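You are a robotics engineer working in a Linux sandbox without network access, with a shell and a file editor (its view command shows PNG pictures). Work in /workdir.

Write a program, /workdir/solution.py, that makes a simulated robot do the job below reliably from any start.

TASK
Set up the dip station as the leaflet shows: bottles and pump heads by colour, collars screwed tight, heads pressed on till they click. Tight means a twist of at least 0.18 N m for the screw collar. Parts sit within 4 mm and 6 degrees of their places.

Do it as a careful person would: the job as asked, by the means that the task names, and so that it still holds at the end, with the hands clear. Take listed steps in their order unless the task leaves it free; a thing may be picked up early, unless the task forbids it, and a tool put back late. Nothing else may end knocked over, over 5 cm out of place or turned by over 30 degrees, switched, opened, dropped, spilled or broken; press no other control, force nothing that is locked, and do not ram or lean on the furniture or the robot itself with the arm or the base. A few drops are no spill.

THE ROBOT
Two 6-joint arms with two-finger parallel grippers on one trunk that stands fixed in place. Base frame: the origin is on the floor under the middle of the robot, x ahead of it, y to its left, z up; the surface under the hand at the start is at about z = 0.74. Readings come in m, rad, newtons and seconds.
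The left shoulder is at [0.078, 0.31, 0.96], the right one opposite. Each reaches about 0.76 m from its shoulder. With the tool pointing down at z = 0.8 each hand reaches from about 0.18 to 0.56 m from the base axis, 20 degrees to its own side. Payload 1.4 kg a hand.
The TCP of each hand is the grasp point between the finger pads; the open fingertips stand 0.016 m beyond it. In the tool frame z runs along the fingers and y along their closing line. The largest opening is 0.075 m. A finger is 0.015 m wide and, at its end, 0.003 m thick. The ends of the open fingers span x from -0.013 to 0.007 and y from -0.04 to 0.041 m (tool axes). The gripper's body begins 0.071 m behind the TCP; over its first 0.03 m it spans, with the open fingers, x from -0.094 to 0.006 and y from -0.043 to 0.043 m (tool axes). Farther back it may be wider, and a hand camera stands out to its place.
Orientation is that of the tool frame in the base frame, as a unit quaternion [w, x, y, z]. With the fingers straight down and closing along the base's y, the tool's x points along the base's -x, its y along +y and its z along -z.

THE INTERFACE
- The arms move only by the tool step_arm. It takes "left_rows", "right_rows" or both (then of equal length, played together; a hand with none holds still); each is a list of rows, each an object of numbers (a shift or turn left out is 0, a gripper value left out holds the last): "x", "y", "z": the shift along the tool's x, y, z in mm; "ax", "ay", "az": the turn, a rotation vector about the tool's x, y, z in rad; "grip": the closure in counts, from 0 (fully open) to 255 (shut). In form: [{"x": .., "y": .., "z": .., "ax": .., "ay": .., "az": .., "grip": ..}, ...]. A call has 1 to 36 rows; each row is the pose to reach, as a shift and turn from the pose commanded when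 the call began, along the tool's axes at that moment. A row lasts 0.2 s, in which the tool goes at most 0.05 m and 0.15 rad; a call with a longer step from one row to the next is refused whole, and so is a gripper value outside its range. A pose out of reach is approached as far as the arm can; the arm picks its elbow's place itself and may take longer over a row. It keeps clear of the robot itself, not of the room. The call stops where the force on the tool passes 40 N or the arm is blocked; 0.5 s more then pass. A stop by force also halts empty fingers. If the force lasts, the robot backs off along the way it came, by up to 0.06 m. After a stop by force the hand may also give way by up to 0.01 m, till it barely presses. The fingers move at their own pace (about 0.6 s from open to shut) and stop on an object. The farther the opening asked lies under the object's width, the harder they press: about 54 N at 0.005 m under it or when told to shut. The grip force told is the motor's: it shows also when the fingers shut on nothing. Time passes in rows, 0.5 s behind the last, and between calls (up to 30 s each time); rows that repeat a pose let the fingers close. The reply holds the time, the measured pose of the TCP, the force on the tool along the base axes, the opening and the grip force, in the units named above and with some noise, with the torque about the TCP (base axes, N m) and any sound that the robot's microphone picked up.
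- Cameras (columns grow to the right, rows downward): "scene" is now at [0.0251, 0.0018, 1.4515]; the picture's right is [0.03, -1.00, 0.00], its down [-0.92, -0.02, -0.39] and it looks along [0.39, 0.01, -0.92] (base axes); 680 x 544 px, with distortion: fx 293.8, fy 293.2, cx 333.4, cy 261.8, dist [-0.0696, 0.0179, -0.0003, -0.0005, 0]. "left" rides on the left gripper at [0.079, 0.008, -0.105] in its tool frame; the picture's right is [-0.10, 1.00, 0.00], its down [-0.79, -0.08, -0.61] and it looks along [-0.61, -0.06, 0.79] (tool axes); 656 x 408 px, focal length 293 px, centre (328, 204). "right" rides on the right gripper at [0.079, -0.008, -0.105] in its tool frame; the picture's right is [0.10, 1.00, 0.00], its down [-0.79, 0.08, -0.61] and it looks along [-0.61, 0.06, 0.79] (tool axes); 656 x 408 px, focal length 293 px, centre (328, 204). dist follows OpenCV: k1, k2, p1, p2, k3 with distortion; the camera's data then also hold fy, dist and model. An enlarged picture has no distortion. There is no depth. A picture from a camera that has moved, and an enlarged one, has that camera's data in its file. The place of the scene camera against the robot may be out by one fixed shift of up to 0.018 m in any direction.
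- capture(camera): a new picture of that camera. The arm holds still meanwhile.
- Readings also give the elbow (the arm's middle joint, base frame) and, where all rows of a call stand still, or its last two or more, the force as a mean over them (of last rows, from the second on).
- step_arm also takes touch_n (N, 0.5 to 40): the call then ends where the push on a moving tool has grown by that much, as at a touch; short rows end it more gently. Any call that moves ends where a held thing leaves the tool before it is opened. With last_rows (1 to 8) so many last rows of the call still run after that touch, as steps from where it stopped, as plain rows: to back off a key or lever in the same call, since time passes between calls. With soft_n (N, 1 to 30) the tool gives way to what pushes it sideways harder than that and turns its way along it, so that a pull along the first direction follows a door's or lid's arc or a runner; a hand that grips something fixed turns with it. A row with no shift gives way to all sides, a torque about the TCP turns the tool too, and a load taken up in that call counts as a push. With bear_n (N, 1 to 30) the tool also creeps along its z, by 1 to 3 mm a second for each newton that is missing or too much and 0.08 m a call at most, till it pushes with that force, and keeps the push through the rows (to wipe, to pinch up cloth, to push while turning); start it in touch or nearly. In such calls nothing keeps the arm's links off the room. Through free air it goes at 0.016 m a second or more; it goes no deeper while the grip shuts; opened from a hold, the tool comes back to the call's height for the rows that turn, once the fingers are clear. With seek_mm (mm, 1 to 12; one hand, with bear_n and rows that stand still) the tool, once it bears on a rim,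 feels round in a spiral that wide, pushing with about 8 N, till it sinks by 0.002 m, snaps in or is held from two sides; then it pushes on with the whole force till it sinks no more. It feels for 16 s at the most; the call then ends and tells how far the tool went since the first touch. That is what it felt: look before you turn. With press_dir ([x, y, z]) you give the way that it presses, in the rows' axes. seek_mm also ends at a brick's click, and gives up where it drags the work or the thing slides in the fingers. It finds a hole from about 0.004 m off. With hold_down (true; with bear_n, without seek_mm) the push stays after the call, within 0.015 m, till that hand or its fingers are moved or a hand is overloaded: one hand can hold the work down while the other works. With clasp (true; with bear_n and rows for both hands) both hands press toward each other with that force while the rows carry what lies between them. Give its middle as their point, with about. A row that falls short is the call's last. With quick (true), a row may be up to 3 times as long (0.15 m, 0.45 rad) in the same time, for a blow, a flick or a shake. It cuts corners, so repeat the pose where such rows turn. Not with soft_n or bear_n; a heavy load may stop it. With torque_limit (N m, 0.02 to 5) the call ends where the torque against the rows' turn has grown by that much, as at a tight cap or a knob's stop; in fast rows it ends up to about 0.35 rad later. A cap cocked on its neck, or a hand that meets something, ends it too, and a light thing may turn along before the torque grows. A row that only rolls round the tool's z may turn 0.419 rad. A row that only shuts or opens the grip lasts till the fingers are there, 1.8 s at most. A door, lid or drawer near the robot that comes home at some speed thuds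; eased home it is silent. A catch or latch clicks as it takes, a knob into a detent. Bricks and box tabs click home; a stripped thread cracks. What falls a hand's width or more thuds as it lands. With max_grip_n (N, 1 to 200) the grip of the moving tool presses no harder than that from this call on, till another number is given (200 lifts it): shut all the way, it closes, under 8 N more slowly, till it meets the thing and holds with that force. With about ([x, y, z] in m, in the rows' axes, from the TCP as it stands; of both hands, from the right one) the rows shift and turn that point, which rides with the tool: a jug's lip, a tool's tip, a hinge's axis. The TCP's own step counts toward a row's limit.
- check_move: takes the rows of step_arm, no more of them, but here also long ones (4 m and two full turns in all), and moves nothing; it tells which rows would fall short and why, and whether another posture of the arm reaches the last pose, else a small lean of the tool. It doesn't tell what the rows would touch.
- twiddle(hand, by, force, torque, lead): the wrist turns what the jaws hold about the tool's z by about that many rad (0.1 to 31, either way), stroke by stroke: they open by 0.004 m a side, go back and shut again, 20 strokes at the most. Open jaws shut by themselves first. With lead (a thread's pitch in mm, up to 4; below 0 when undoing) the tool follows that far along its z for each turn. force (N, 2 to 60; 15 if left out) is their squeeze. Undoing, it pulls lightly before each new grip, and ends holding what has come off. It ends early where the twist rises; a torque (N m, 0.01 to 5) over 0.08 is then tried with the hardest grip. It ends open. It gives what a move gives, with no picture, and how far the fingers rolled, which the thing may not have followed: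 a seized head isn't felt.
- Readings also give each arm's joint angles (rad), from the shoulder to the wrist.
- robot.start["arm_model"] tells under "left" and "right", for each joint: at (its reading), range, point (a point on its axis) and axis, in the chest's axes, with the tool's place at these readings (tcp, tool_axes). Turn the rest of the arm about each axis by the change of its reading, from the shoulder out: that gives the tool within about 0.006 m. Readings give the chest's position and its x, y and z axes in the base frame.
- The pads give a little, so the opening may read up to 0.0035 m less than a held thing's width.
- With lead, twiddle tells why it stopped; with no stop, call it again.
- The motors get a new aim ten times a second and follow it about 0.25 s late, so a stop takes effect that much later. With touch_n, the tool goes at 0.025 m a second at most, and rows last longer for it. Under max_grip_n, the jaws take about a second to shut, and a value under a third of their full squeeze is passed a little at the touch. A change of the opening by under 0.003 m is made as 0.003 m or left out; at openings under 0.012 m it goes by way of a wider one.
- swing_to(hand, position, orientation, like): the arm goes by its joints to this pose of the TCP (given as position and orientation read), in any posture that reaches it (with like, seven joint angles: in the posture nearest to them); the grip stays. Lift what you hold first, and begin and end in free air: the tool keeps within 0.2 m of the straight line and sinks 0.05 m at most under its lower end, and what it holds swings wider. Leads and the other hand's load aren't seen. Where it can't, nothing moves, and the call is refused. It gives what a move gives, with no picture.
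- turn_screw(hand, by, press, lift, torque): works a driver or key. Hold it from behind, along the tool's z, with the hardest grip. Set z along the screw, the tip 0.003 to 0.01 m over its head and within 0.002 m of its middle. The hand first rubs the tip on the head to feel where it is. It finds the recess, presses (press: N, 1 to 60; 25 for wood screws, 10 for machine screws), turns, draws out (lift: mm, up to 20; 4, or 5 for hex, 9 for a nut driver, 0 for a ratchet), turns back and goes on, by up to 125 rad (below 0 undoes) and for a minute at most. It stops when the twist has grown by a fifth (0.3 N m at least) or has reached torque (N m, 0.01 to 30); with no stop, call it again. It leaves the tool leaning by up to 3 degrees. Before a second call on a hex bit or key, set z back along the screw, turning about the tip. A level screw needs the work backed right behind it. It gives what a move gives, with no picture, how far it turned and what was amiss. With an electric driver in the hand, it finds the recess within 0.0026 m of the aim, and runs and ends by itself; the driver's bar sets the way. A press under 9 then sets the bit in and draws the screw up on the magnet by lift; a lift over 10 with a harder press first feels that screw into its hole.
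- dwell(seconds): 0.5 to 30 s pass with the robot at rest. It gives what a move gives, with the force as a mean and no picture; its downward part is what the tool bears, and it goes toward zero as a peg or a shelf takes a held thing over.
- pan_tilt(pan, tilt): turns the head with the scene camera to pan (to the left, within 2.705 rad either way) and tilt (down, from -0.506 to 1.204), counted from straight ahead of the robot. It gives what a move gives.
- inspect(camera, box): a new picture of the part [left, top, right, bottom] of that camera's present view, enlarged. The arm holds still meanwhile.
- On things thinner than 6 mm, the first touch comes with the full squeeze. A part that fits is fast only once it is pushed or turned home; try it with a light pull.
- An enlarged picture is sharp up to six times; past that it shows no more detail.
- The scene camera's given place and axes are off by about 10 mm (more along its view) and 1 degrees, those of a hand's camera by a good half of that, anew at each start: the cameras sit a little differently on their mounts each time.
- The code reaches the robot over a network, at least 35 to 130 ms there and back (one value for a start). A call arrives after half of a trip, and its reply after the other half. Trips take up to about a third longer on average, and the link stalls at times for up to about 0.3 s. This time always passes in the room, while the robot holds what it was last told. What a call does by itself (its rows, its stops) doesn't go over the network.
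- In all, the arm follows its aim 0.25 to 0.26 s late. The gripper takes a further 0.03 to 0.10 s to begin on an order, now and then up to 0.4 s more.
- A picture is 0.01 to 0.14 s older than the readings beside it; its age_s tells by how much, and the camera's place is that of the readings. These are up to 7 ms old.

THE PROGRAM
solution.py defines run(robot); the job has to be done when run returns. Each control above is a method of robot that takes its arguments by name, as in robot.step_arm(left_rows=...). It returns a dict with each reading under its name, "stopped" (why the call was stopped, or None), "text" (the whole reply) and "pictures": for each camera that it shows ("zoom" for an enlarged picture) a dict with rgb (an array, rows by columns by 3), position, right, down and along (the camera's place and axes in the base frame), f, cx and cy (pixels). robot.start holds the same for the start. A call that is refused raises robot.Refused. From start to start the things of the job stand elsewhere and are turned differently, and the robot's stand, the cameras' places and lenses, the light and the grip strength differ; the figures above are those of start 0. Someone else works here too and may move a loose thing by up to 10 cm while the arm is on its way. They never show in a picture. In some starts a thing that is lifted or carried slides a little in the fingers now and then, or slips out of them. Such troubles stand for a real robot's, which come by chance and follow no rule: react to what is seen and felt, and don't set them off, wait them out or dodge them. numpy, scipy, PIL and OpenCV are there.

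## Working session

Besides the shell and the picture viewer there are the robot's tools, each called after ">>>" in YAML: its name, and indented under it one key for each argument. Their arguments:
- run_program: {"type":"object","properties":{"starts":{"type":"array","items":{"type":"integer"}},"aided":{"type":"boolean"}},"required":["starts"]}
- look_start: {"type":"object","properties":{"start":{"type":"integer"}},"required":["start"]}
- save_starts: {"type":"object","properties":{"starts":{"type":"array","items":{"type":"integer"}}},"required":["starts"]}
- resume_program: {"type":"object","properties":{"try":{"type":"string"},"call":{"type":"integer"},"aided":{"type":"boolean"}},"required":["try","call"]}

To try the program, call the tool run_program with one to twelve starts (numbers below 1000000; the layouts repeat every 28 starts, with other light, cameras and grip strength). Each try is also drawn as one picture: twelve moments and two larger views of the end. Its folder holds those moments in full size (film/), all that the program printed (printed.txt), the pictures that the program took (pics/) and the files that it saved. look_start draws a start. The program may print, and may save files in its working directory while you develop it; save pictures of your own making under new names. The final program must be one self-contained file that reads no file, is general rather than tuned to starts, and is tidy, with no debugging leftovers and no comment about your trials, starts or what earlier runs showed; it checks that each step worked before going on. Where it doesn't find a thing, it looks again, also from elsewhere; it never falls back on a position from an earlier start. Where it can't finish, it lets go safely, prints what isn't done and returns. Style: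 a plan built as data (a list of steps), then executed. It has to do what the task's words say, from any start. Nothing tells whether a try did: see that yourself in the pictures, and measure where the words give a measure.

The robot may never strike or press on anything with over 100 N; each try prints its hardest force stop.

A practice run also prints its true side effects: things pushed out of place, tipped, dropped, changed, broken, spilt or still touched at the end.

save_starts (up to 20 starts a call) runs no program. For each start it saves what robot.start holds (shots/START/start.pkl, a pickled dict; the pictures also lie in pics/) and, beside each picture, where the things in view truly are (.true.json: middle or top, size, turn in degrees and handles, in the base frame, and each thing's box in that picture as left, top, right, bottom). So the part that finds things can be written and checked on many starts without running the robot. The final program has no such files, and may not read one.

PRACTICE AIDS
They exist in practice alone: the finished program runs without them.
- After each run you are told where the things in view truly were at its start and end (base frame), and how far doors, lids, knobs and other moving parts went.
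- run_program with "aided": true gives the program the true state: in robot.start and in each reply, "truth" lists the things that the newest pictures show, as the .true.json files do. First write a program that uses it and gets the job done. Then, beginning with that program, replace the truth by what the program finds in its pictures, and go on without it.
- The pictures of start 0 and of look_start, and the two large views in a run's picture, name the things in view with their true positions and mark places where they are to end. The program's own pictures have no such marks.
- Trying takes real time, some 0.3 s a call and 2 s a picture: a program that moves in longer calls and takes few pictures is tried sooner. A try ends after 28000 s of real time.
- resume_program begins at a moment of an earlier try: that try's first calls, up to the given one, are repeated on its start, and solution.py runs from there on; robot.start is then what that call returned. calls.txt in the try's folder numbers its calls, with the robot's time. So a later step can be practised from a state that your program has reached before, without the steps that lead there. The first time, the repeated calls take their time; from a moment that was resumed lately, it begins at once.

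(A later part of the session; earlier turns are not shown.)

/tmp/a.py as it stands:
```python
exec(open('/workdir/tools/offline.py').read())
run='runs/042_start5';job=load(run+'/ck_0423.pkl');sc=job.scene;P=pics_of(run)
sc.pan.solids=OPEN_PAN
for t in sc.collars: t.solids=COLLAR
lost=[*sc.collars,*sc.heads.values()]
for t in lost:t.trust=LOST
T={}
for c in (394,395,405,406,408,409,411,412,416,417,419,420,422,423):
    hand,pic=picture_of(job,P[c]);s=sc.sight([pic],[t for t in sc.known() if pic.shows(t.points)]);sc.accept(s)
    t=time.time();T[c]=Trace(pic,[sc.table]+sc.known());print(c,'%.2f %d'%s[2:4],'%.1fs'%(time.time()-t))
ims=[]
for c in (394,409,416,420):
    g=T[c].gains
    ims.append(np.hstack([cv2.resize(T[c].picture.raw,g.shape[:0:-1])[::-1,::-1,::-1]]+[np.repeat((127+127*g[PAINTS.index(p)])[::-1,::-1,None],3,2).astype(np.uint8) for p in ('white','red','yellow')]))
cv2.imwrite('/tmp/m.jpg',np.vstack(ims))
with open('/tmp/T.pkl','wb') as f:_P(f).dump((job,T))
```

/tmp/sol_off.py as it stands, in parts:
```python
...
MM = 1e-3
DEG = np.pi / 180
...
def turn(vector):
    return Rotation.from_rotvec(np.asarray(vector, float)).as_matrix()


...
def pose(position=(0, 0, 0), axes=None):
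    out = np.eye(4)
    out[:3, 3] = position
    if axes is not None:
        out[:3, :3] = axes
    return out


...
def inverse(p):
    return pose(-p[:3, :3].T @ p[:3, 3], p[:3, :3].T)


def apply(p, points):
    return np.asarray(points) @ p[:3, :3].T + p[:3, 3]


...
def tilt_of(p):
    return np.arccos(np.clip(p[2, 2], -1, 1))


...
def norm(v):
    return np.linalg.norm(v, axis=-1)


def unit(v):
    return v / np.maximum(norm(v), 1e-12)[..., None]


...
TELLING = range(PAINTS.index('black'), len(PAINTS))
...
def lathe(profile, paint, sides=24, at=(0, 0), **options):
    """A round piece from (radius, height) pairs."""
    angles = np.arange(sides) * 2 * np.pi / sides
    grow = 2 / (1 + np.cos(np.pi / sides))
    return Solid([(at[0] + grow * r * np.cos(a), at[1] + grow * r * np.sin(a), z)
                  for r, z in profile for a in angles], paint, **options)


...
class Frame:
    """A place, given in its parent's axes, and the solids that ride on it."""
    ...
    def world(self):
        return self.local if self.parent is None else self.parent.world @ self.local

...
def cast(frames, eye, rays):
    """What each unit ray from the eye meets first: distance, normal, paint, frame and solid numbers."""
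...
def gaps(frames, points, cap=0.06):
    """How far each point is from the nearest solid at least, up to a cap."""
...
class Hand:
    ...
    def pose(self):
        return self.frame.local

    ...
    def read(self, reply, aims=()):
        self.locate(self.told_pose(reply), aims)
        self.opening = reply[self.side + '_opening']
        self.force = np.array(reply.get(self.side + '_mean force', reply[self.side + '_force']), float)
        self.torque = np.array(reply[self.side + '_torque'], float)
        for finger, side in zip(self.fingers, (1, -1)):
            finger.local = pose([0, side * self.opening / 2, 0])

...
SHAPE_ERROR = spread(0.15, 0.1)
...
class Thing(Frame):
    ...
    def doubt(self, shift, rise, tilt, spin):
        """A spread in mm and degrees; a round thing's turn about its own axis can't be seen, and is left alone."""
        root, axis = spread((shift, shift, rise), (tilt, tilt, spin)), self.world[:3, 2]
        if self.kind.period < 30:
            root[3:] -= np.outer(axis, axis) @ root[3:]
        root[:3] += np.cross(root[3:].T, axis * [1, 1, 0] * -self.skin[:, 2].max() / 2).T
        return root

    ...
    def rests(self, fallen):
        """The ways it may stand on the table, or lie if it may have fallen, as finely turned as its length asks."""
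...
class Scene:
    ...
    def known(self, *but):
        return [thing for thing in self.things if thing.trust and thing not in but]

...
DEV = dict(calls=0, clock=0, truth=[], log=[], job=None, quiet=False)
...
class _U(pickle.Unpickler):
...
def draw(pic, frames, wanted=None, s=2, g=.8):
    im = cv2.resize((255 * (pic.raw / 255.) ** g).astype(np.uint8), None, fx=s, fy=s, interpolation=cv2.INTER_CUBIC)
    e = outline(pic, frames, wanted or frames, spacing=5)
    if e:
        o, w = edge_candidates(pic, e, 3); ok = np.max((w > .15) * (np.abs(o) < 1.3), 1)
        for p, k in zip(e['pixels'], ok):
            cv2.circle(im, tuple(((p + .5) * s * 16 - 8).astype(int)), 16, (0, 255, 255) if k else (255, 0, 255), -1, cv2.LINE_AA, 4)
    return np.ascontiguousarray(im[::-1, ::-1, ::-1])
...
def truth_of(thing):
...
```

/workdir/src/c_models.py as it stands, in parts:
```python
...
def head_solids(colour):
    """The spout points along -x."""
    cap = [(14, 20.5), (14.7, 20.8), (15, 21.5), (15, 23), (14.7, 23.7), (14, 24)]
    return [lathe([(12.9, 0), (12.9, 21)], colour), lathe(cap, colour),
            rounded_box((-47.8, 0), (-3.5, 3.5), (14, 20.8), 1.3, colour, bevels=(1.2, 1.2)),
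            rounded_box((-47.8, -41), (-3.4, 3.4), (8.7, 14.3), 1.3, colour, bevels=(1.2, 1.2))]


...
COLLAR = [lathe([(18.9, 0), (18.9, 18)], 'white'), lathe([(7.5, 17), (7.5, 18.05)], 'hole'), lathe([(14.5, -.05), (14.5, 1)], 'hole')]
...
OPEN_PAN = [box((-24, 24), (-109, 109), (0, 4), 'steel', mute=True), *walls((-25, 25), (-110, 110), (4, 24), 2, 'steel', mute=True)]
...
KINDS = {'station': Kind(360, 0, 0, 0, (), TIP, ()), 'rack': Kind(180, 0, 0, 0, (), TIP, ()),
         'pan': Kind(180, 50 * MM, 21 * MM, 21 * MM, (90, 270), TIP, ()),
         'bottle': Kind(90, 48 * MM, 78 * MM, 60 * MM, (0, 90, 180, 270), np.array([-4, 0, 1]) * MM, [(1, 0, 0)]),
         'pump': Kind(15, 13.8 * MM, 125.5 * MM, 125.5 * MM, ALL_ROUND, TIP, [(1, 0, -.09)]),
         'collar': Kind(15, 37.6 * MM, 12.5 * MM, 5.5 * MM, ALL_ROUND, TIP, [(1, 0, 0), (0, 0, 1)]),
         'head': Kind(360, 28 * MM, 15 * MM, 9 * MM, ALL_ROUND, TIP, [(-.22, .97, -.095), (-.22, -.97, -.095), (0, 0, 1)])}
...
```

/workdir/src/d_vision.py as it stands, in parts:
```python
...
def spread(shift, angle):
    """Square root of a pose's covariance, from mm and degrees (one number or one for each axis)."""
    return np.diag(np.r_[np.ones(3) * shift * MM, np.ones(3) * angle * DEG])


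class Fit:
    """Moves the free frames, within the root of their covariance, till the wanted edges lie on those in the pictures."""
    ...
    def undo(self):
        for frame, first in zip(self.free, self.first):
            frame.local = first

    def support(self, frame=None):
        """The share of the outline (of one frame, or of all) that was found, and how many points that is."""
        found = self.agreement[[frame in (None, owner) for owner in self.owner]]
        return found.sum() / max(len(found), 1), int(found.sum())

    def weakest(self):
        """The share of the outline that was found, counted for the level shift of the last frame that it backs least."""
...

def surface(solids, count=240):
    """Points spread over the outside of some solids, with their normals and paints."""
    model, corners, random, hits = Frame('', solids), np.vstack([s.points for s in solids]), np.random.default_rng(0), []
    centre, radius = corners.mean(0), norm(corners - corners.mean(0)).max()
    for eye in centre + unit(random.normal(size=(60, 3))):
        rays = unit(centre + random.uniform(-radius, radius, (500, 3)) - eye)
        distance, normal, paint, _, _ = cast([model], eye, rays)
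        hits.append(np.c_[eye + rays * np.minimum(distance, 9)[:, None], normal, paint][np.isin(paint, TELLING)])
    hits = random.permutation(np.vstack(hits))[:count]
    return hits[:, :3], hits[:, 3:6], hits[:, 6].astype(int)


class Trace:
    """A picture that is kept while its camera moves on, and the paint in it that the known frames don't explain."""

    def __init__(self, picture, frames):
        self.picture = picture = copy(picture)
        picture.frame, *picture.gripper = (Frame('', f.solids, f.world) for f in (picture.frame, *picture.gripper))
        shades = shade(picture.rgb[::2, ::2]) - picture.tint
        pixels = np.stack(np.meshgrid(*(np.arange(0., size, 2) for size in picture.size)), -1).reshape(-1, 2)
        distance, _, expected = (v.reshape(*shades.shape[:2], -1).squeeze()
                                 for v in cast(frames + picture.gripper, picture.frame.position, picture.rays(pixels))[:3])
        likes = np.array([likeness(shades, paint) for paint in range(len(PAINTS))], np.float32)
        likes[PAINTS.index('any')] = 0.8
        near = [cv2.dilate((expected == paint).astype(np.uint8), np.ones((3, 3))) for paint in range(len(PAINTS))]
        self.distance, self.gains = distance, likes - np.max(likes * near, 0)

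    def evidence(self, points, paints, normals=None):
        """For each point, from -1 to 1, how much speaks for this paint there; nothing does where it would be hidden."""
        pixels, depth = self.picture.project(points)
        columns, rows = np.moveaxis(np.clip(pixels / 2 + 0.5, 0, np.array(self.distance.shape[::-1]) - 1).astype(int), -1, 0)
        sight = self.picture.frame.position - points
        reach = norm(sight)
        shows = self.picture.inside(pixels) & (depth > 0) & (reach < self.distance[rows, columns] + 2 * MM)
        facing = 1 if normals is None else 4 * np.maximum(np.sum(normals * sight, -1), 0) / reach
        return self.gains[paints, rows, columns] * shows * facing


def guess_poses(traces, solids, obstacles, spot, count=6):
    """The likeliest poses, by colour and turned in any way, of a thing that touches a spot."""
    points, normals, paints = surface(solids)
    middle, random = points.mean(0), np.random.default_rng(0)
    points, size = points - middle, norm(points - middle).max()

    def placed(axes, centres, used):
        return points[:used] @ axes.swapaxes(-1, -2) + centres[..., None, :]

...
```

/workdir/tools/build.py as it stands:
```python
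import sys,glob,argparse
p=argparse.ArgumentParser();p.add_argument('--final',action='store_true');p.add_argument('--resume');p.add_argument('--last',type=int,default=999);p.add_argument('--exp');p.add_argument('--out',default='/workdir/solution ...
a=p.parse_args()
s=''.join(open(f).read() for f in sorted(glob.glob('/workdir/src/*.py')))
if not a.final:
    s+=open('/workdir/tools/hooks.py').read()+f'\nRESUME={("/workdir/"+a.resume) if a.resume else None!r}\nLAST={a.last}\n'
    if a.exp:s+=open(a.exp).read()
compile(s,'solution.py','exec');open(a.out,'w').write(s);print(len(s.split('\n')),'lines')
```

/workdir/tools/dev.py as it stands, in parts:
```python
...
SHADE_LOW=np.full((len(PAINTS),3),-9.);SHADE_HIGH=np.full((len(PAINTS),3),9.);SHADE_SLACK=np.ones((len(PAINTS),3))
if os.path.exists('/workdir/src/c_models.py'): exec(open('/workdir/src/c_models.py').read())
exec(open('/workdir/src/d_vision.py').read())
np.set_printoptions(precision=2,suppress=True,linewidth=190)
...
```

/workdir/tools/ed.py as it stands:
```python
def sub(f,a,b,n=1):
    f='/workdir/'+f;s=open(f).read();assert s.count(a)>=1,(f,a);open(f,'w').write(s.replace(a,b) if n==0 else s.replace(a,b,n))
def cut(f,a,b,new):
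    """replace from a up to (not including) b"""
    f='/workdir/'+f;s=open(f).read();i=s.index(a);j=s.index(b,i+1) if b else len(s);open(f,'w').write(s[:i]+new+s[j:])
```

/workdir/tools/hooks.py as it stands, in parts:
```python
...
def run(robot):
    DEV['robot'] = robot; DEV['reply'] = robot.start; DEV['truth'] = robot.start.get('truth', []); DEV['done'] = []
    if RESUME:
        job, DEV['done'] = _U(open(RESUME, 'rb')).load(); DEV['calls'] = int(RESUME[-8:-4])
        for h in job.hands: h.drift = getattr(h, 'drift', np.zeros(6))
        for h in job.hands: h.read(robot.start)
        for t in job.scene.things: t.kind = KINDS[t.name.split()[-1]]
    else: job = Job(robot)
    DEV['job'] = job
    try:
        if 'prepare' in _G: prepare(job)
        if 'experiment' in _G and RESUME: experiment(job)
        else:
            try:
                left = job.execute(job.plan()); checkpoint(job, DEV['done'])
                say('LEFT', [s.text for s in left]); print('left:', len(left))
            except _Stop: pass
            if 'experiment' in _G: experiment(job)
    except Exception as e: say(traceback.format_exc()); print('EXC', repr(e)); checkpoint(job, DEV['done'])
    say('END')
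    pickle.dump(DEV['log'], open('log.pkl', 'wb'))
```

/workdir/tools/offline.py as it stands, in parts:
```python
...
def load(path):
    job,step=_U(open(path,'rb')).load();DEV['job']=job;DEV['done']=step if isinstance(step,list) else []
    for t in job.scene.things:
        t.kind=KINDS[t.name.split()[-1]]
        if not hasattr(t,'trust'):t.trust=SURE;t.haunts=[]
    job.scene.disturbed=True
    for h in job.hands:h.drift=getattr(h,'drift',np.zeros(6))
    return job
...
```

View /tmp/m.jpg

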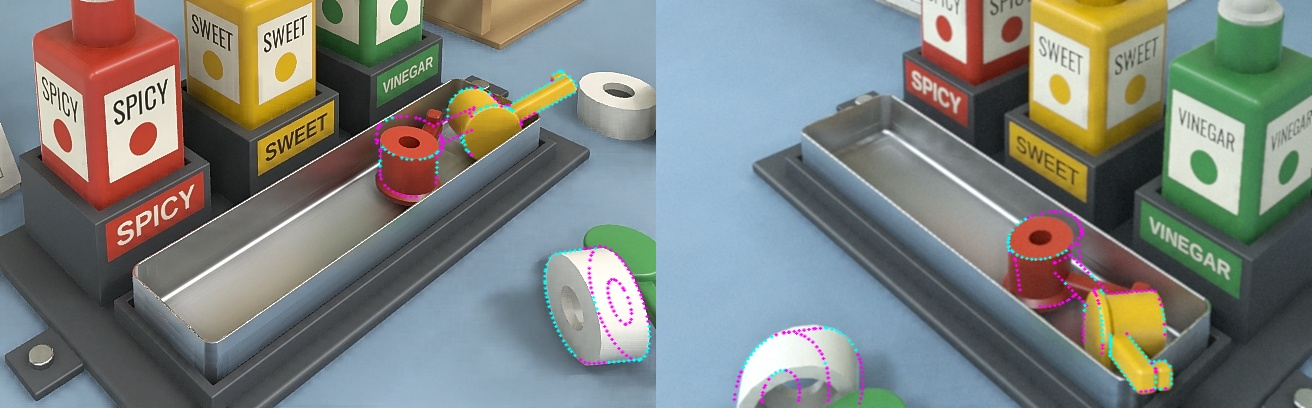

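```bash
cd /workdir && python - <<'E'
exec(open('/workdir/tools/ed.py').read())
cut('src/d_vision.py','def surface(','class Trace','''def surface(solids, count=200):
    """Points spread over the outside of some solids, with their normals and paints."""
    model = Frame('', [solid for solid in solids if solid.paint in TELLING])
    corners, random, hits = np.vstack([solid.points for solid in solids]), np.random.default_rng(0), []
    centre, radius = corners.mean(0), norm(corners - corners.mean(0)).max()
    for eye in centre + unit(random.normal(size=(100, 3))):
        rays = unit(centre + random.uniform(-radius, radius, (500, 3)) - eye)
        distance, normal, paint, owner, _ = cast([model], eye, rays)
        hits.append(np.c_[eye + rays * np.minimum(distance, 9)[:, None], normal, paint][owner == 0])
    hits = np.vstack(hits)
    apart, chosen = np.full(len(hits), np.inf), []
    for _ in range(count):
        chosen.append(apart.argmax())
        apart = np.minimum(apart, norm(hits[:, :3] - hits[chosen[-1], :3]))
    return hits[chosen, :3], hits[chosen, 3:6], hits[chosen, 6].astype(int)


''')
sub('src/d_vision.py','likes - np.max(likes * near, 0)','likes - np.maximum(np.max(likes * near, 0), 0.3)')
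cut('src/d_vision.py','def guess_poses(',None,'''def guess_poses(traces, solids, rests, obstacles, spot):
    """Poses of a thing that touches a spot, turned as in one of its rests or in any way, from the likeliest by colour on."""
    (points, normals, paints), random = surface(solids), np.random.default_rng(0)
    middle = points.mean(0)
    points, axes = points - middle, np.concatenate([np.array(rests)[:, :3, :3], Rotation.random(600, random).as_matrix()])
    placed = lambda used: points[:used] @ axes.swapaxes(-1, -2) + centres[..., None, :]
    axes = np.repeat(axes[:, None], 30, 1)
    centres = spot - 0.8 * (axes @ random.choice(points, axes.shape[:2])[..., None])[..., 0]
    for kept, used, scatter in zip((240, 160, 120, 100, 90, 80, 70, 60), (50, 80, 120, *[200] * 5), np.geomspace(1, .15, 8)):
        turned = normals[:used] @ axes.swapaxes(-1, -2)
        scores = np.mean([trace.evidence(placed(used), paints[:used], turned).mean(-1) for trace in traces], 0)
        if used > 80:
            gap = gaps(obstacles, placed(40).reshape(-1, 3), 0.02).reshape(*scores.shape, -1).min(-1)
            scores -= 20 * np.maximum(-gap - MM, 0) + 10 * np.maximum(gap - 5 * MM, 0)
        order = np.argsort(-scores.max(1))[:kept]
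        axes, centres = (v[order, scores[order].argmax(1), None] for v in (axes, centres))
        steps = random.normal(size=(kept, 30, 6)) * scatter * np.repeat([7 * MM, 0.07], 3) * (np.arange(30) > 0)[:, None]
        axes, centres = turn(steps[..., 3:].reshape(-1, 3)).reshape(kept, 30, 3, 3) @ axes, centres + steps[..., :3]
    return [place @ pose(-middle) for place in map(pose, centres[:, 0], axes[:, 0])]
''')
E
python /tmp/a.py >/dev/null; cat > /tmp/b.py <<'E'
exec(open('/workdir/tools/offline.py').read())
job,T=_U(open('/tmp/T.pkl','rb')).load();sc=job.scene;DEV['job']=job
DEV['truth']=pickle.load(open('runs/042_start5/drops.pkl','rb'))[-1][2]
S=sc.station.world@inverse(pose([.608,0,.74]))
for pair in ((409,420),(406,423),(412,417)):
  tr=[T[k] for k in pair];pics=[t.picture for t in tr]
  for thing,spot in ((sc.heads['red'],(.547,-.052,.762)),(sc.heads['yellow'],(.529,-.102,.771)),(sc.collars[0],(.446,-.022,.758))):
    t=time.time();frames=[sc.table]+sc.known()
    G=guess_poses(tr,thing.solids,thing.rests(True),frames,apply(S,spot)+[.004,-.003,.003]);t1=time.time()
    res=[]
    for k,g in enumerate(G):
        thing.local=g;a=tilt_of(g)/DEG
        fit=Fit(pics,frames+[thing],[thing],[p.frame for p in pics]+[thing],block_diag(*[spread(.5,.08)]*2,thing.doubt(3,3,7,7)))
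        loc=thing.local
        res.append((fit.support()[0],k,'  #%d tilt %.0f>%.0f'%(k,a,tilt_of(loc)/DEG),'%.2f %d w%.2f'%(*fit.support(),fit.weakest()),truth_of(thing)));fit.undo()
    print(thing.name,len(G),'%.1fs %.1fs'%(t1-t,time.time()-t1),np.round(sorted([r[0] for r in res])[::-1][:14],2).tolist())
    for r in sorted(res)[::-1][:3]:print(*r[2:])
E
python /tmp/b.py
```

```text
red head 60 3.8s 9.4s [0.54, 0.53, 0.53, 0.52, 0.5, 0.49, 0.48, 0.44, 0.39, 0.38, 0.38, 0.33, 0.3, 0.3]
  #0 tilt 177>180 0.54 136 w0.48 err [-0.9 -0.6  0.5] yaw 70.6 tilt 180
  #5 tilt 171>179 0.53 134 w0.48 err [-1.  -0.5  0.6] yaw 70.7 tilt 180
  #1 tilt 170>180 0.53 132 w0.46 err [-0.9 -0.4  0.6] yaw 70.4 tilt 180
yellow head 60 3.8s 8.6s [0.67, 0.67, 0.66, 0.65, 0.5, 0.48, 0.42, 0.4, 0.37, 0.35, 0.34, 0.33, 0.32, 0.31]
  #2 tilt 51>84 0.67 155 w0.61 err [-1.  -0.1  0.4] yaw -70.6 tilt 84
  #0 tilt 71>84 0.67 151 w0.61 err [-1.  -0.3  0.5] yaw -70.5 tilt 84
  #3 tilt 84>87 0.66 148 w0.60 err [-0.8 -0.4  0.2] yaw -70.3 tilt 84Traceback (most recent call last):
  File "/tmp/b.py", line 15, in <module>
    res.append((fit.support()[0],k,'  #%d tilt %.0f>%.0f'%(k,a,tilt_of(loc)/DEG),'%.2f %d w%.2f'%(*fit.support(),fit.weakest()),truth_of(thing)));fit.undo()
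                                                                                                                 ~~~~~~~~~~~^^
  File "/tmp/sol_off.py", line 551, in weakest
    pull = np.linalg.solve(self.root.T, self.jacobian.T)[-6:-4] * MM
           ~~~~~~~~~~~~~~~^^^^^^^^^^^^^^^^^^^^^^^^^^^^^^
    r = gufunc(a, b, signature=signature)
    raise LinAlgError("Singular matrix")
numpy.linalg.LinAlgError: Singular matrix
```

```bash
cd /workdir && python - <<'E'
exec(open('/workdir/tools/ed.py').read())
sub('src/c_models.py',"return [lathe([(12.9, 0), (12.9, 21)], colour), lathe(cap, colour),","return [lathe([(12.9, 0), (12.9, 21)], colour), lathe(cap, colour), lathe([(4.8, -.05), (4.8, 1)], 'hole', 16),")
sub('tools/offline.py',"    job.scene.disturbed=True\n","    job.scene.disturbed=True;refresh(job)\n")
open('/workdir/tools/hooks.py','a').write('''def refresh(job):
    sc = job.scene
    for t in sc.collars: t.solids = COLLAR
    for c, t in sc.heads.items(): t.solids = head_solids(c)
    if sc.pan.seated: sc.pan.solids = OPEN_PAN
    for t in sc.things: t.kind = KINDS[t.name.split()[-1]]
''')
sub('tools/hooks.py',"        for t in job.scene.things: t.kind = KINDS[t.name.split()[-1]]\n","        refresh(job)\n")
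E
python /tmp/a.py > /dev/null; sed -i 's/thing.doubt(3,3,7,7)))/thing.doubt(3,3,7,7)+SHAPE_ERROR))/' /tmp/b.py; python /tmp/b.py
```

```text
red head 60 4.2s 9.5s [0.6, 0.59, 0.58, 0.58, 0.57, 0.57, 0.57, 0.56, 0.53, 0.46, 0.34, 0.32, 0.32, 0.31]
  #3 tilt 172>179 0.60 154 w0.59 err [4.  2.3 0.8] yaw 70.3 tilt 180
  #1 tilt 180>179 0.59 151 w0.58 err [2.7 1.3 0.8] yaw 70.4 tilt 180
  #27 tilt 177>179 0.58 142 w0.52 err [-13.8  29.3   0.5] yaw 68.8 tilt 180
yellow head 60 4.4s 9.7s [0.68, 0.68, 0.66, 0.65, 0.64, 0.48, 0.44, 0.43, 0.34, 0.32, 0.31, 0.31, 0.3, 0.3]
  #9 tilt 94>87 0.68 154 w0.59 err [-0.7 -0.4 -0.1] yaw -70.3 tilt 84
  #0 tilt 81>85 0.68 156 w0.61 err [-0.7 -0.5  0.2] yaw -70.5 tilt 84
  #1 tilt 70>84 0.66 147 w0.57 err [-0.8 -0.4  0.3] yaw -70.5 tilt 84
collar 60 2.8s 8.3s [0.82, 0.8, 0.8, 0.8, 0.8, 0.8, 0.8, 0.79, 0.66, 0.66, 0.65, 0.65, 0.64, 0.64]
  #6 tilt 85>89 0.82 229 w0.77 err [-1.4 -0.5 -0.1] yaw 1.0 tilt 90
  #11 tilt 89>89 0.80 225 w0.71 err [-1.4 -0.6 -0.2] yaw -1.1 tilt 90
  #18 tilt 73>89 0.80 219 w0.73 err [-1.3 -0.5 -0.1] yaw 7.2 tilt 90
red head 60 4.5s 9.4s [0.55, 0.55, 0.55, 0.55, 0.54, 0.31, 0.29, 0.29, 0.28, 0.27, 0.27, 0.27, 0.27, 0.26]
  #0 tilt 176>179 0.55 154 w0.54 err [-1.2 -0.3  1.4] yaw 70.7 tilt 180
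  #1 tilt 174>179 0.55 153 w0.55 err [-1.7 -0.3  1.9] yaw 70.8 tilt 180
  #22 tilt 176>179 0.55 149 w0.53 err [-0.2 -0.4  0.4] yaw 71.1 tilt 180
yellow head 60 4.2s 9.5s [0.64, 0.64, 0.64, 0.64, 0.62, 0.61, 0.48, 0.41, 0.35, 0.34, 0.33, 0.32, 0.32, 0.31]
  #8 tilt 79>88 0.64 150 w0.54 err [-0.4 -0.3  0.4] yaw -70.5 tilt 84
  #5 tilt 81>88 0.64 149 w0.53 err [-0.5 -0.3  0.5] yaw -70.5 tilt 84
  #0 tilt 87>88 0.64 150 w0.53 err [-0.6 -0.3  0.5] yaw -70.6 tilt 84
collar 60 2.9s 6.7s [0.87, 0.86, 0.85, 0.84, 0.84, 0.84, 0.84, 0.84, 0.83, 0.83, 0.83, 0.83, 0.83, 0.83]
  #25 tilt 58>90 0.87 134 w0.85 err [-1.9 -0.4  0.7] yaw 3.9 tilt 90
  #32 tilt 98>90 0.86 113 w0.82 err [-2.1 -0.1  1.3] yaw 3.9 tilt 90
  #19 tilt 98>90 0.85 110 w0.82 err [-2.1 -0.1  1.3] yaw -4.4 tilt 90
red head 60 5.7s 10.3s [0.55, 0.54, 0.54, 0.53, 0.53, 0.52, 0.28, 0.28, 0.28, 0.27, 0.26, 0.26, 0.26, 0.26]
  #0 tilt 178>179 0.55 169 w0.51 err [-1.2 -0.5  1.6] yaw 70.6 tilt 180
  #15 tilt 175>180 0.54 166 w0.51 err [-1.5 -0.4  1.8] yaw 70.5 tilt 180
  #2 tilt 174>179 0.54 165 w0.50 err [-1.5 -0.4  1.8] yaw 70.7 tilt 180
yellow head 60 4.7s 8.6s [0.67, 0.63, 0.62, 0.42, 0.39, 0.37, 0.37, 0.36, 0.35, 0.34, 0.33, 0.32, 0.32, 0.31]
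  #0 tilt 76>84 0.67 106 w0.56 err [-1.5 -0.2  1.7] yaw -70.8 tilt 84
  #1 tilt 70>84 0.63 104 w0.51 err [-1.7 -0.1  1.9] yaw -70.7 tilt 84
  #4 tilt 64>84 0.62 103 w0.51 err [-1.6 -0.1  1.9] yaw -70.7 tilt 84
collar 60 2.6s 7.3s [0.82, 0.82, 0.81, 0.81, 0.8, 0.8, 0.79, 0.79, 0.79, 0.79, 0.79, 0.79, 0.79, 0.79]
  #31 tilt 80>88 0.82 129 w0.74 err [-1.5 -0.2  1.2] yaw 2.0 tilt 90
  #42 tilt 79>88 0.82 129 w0.71 err [-2.1 -0.1  1.8] yaw -4.0 tilt 90
  #13 tilt 78>88 0.81 130 w0.72 err [-1.1 -0.1  0.5] yaw -5.9 tilt 90
```

```bash
cd /workdir && cat > /tmp/c.py <<'E'
exec(open('/workdir/tools/offline.py').read())
job,T=_U(open('/tmp/T.pkl','rb')).load();sc=job.scene;DEV['job']=job
DEV['truth']=pickle.load(open('runs/042_start5/drops.pkl','rb'))[-1][2]
S=sc.station.world@inverse(pose([.608,0,.74]))
tr=[T[k] for k in (409,420)];pics=[t.picture for t in tr];thing=sc.heads['red'];frames=[sc.table]+sc.known()
G=guess_poses(tr,thing.solids,thing.rests(True),frames,apply(S,(.547,-.052,.762))+[.004,-.003,.003])
for k in (0,1,3,27):
    thing.local=G[k];a=truth_of(thing)
    fit=Fit(pics,frames+[thing],[thing],[p.frame for p in pics]+[thing],block_diag(*[spread(.5,.08)]*2,thing.doubt(3,3,7,7)+SHAPE_ERROR))
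    print(k,a,'->',truth_of(thing),fit.support(),fit.state);fit.undo()
E
python /tmp/c.py
```

```text
0 err [-1.7  0.1  2.7] yaw 73.5 tilt 180 -> err [-1.  -0.5  0.7] yaw 70.4 tilt 180 (np.float64(0.573943661971831), 163) [-0.  -0.2  0.1 -0.2 -0.  -0.1  0.   0.2  0.   0.2 -0.   0.1 -0.  -0.3 -0.5  0.2 -0.3  0.3]
1 err [2.  0.7 1.3] yaw 69.5 tilt 180 -> err [2.7 1.3 0.8] yaw 70.4 tilt 180 (np.float64(0.5875486381322957), 151) [-0.1 -0.2  0.1 -0.2  0.  -0.2  0.   0.1 -0.1  0.1  0.   0.1  0.5  0.4 -0.2  0.  -0.1 -0.5]
3 err [ 2.6  1.3 -0.3] yaw 64.2 tilt 180 -> err [4.  2.3 0.8] yaw 70.3 tilt 180 (np.float64(0.6039215686274509), 154) [-0.1 -0.2  0.1 -0.2 -0.  -0.2  0.1  0.1 -0.   0.  -0.   0.  -0.   0.7 -0.5 -1.  -0.8  0.2]
27 err [-12.9  27.9   0.3] yaw 74.1 tilt 180 -> err [-13.8  29.3   0.5] yaw 68.8 tilt 180 (np.float64(0.5819672131147541), 142) [-0.1 -0.1  0.1 -0.2 -0.  -0.1  0.1  0.1 -0.1  0.  -0.  -0.  -0.3  0.3 -0.1  0.2  0.2 -0.1]
```

```bash
cd /workdir && cat >> /tmp/c.py <<'E'
ims=[]
for k in (0,3,27):
    thing.local=G[k];print(np.round(G[k],3).tolist(),np.linalg.det(G[k]))
    ims.append(np.hstack([draw(p,frames+[thing],[thing],s=1) for p in pics]))
cv2.imwrite('/tmp/m.jpg',np.vstack(ims))
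E
python /tmp/c.py | tail -3
```

```text
[[-0.289, 0.957, -0.028, 0.54], [0.957, 0.288, -0.029, -0.047], [-0.02, -0.036, -0.999, 0.776], [0.0, 0.0, 0.0, 1.0]] 1.0000000000000002
[[-0.606, 0.791, -0.087, 0.539], [0.782, 0.612, 0.118, -0.051], [0.146, 0.004, -0.989, 0.775], [0.0, 0.0, 0.0, 1.0]] 0.9999999999999996
[[0.442, -0.897, 0.035, 0.54], [-0.896, -0.443, -0.027, -0.049], [0.039, -0.02, -0.999, 0.774], [0.0, 0.0, 0.0, 1.0]] 1.0000000000000002
```

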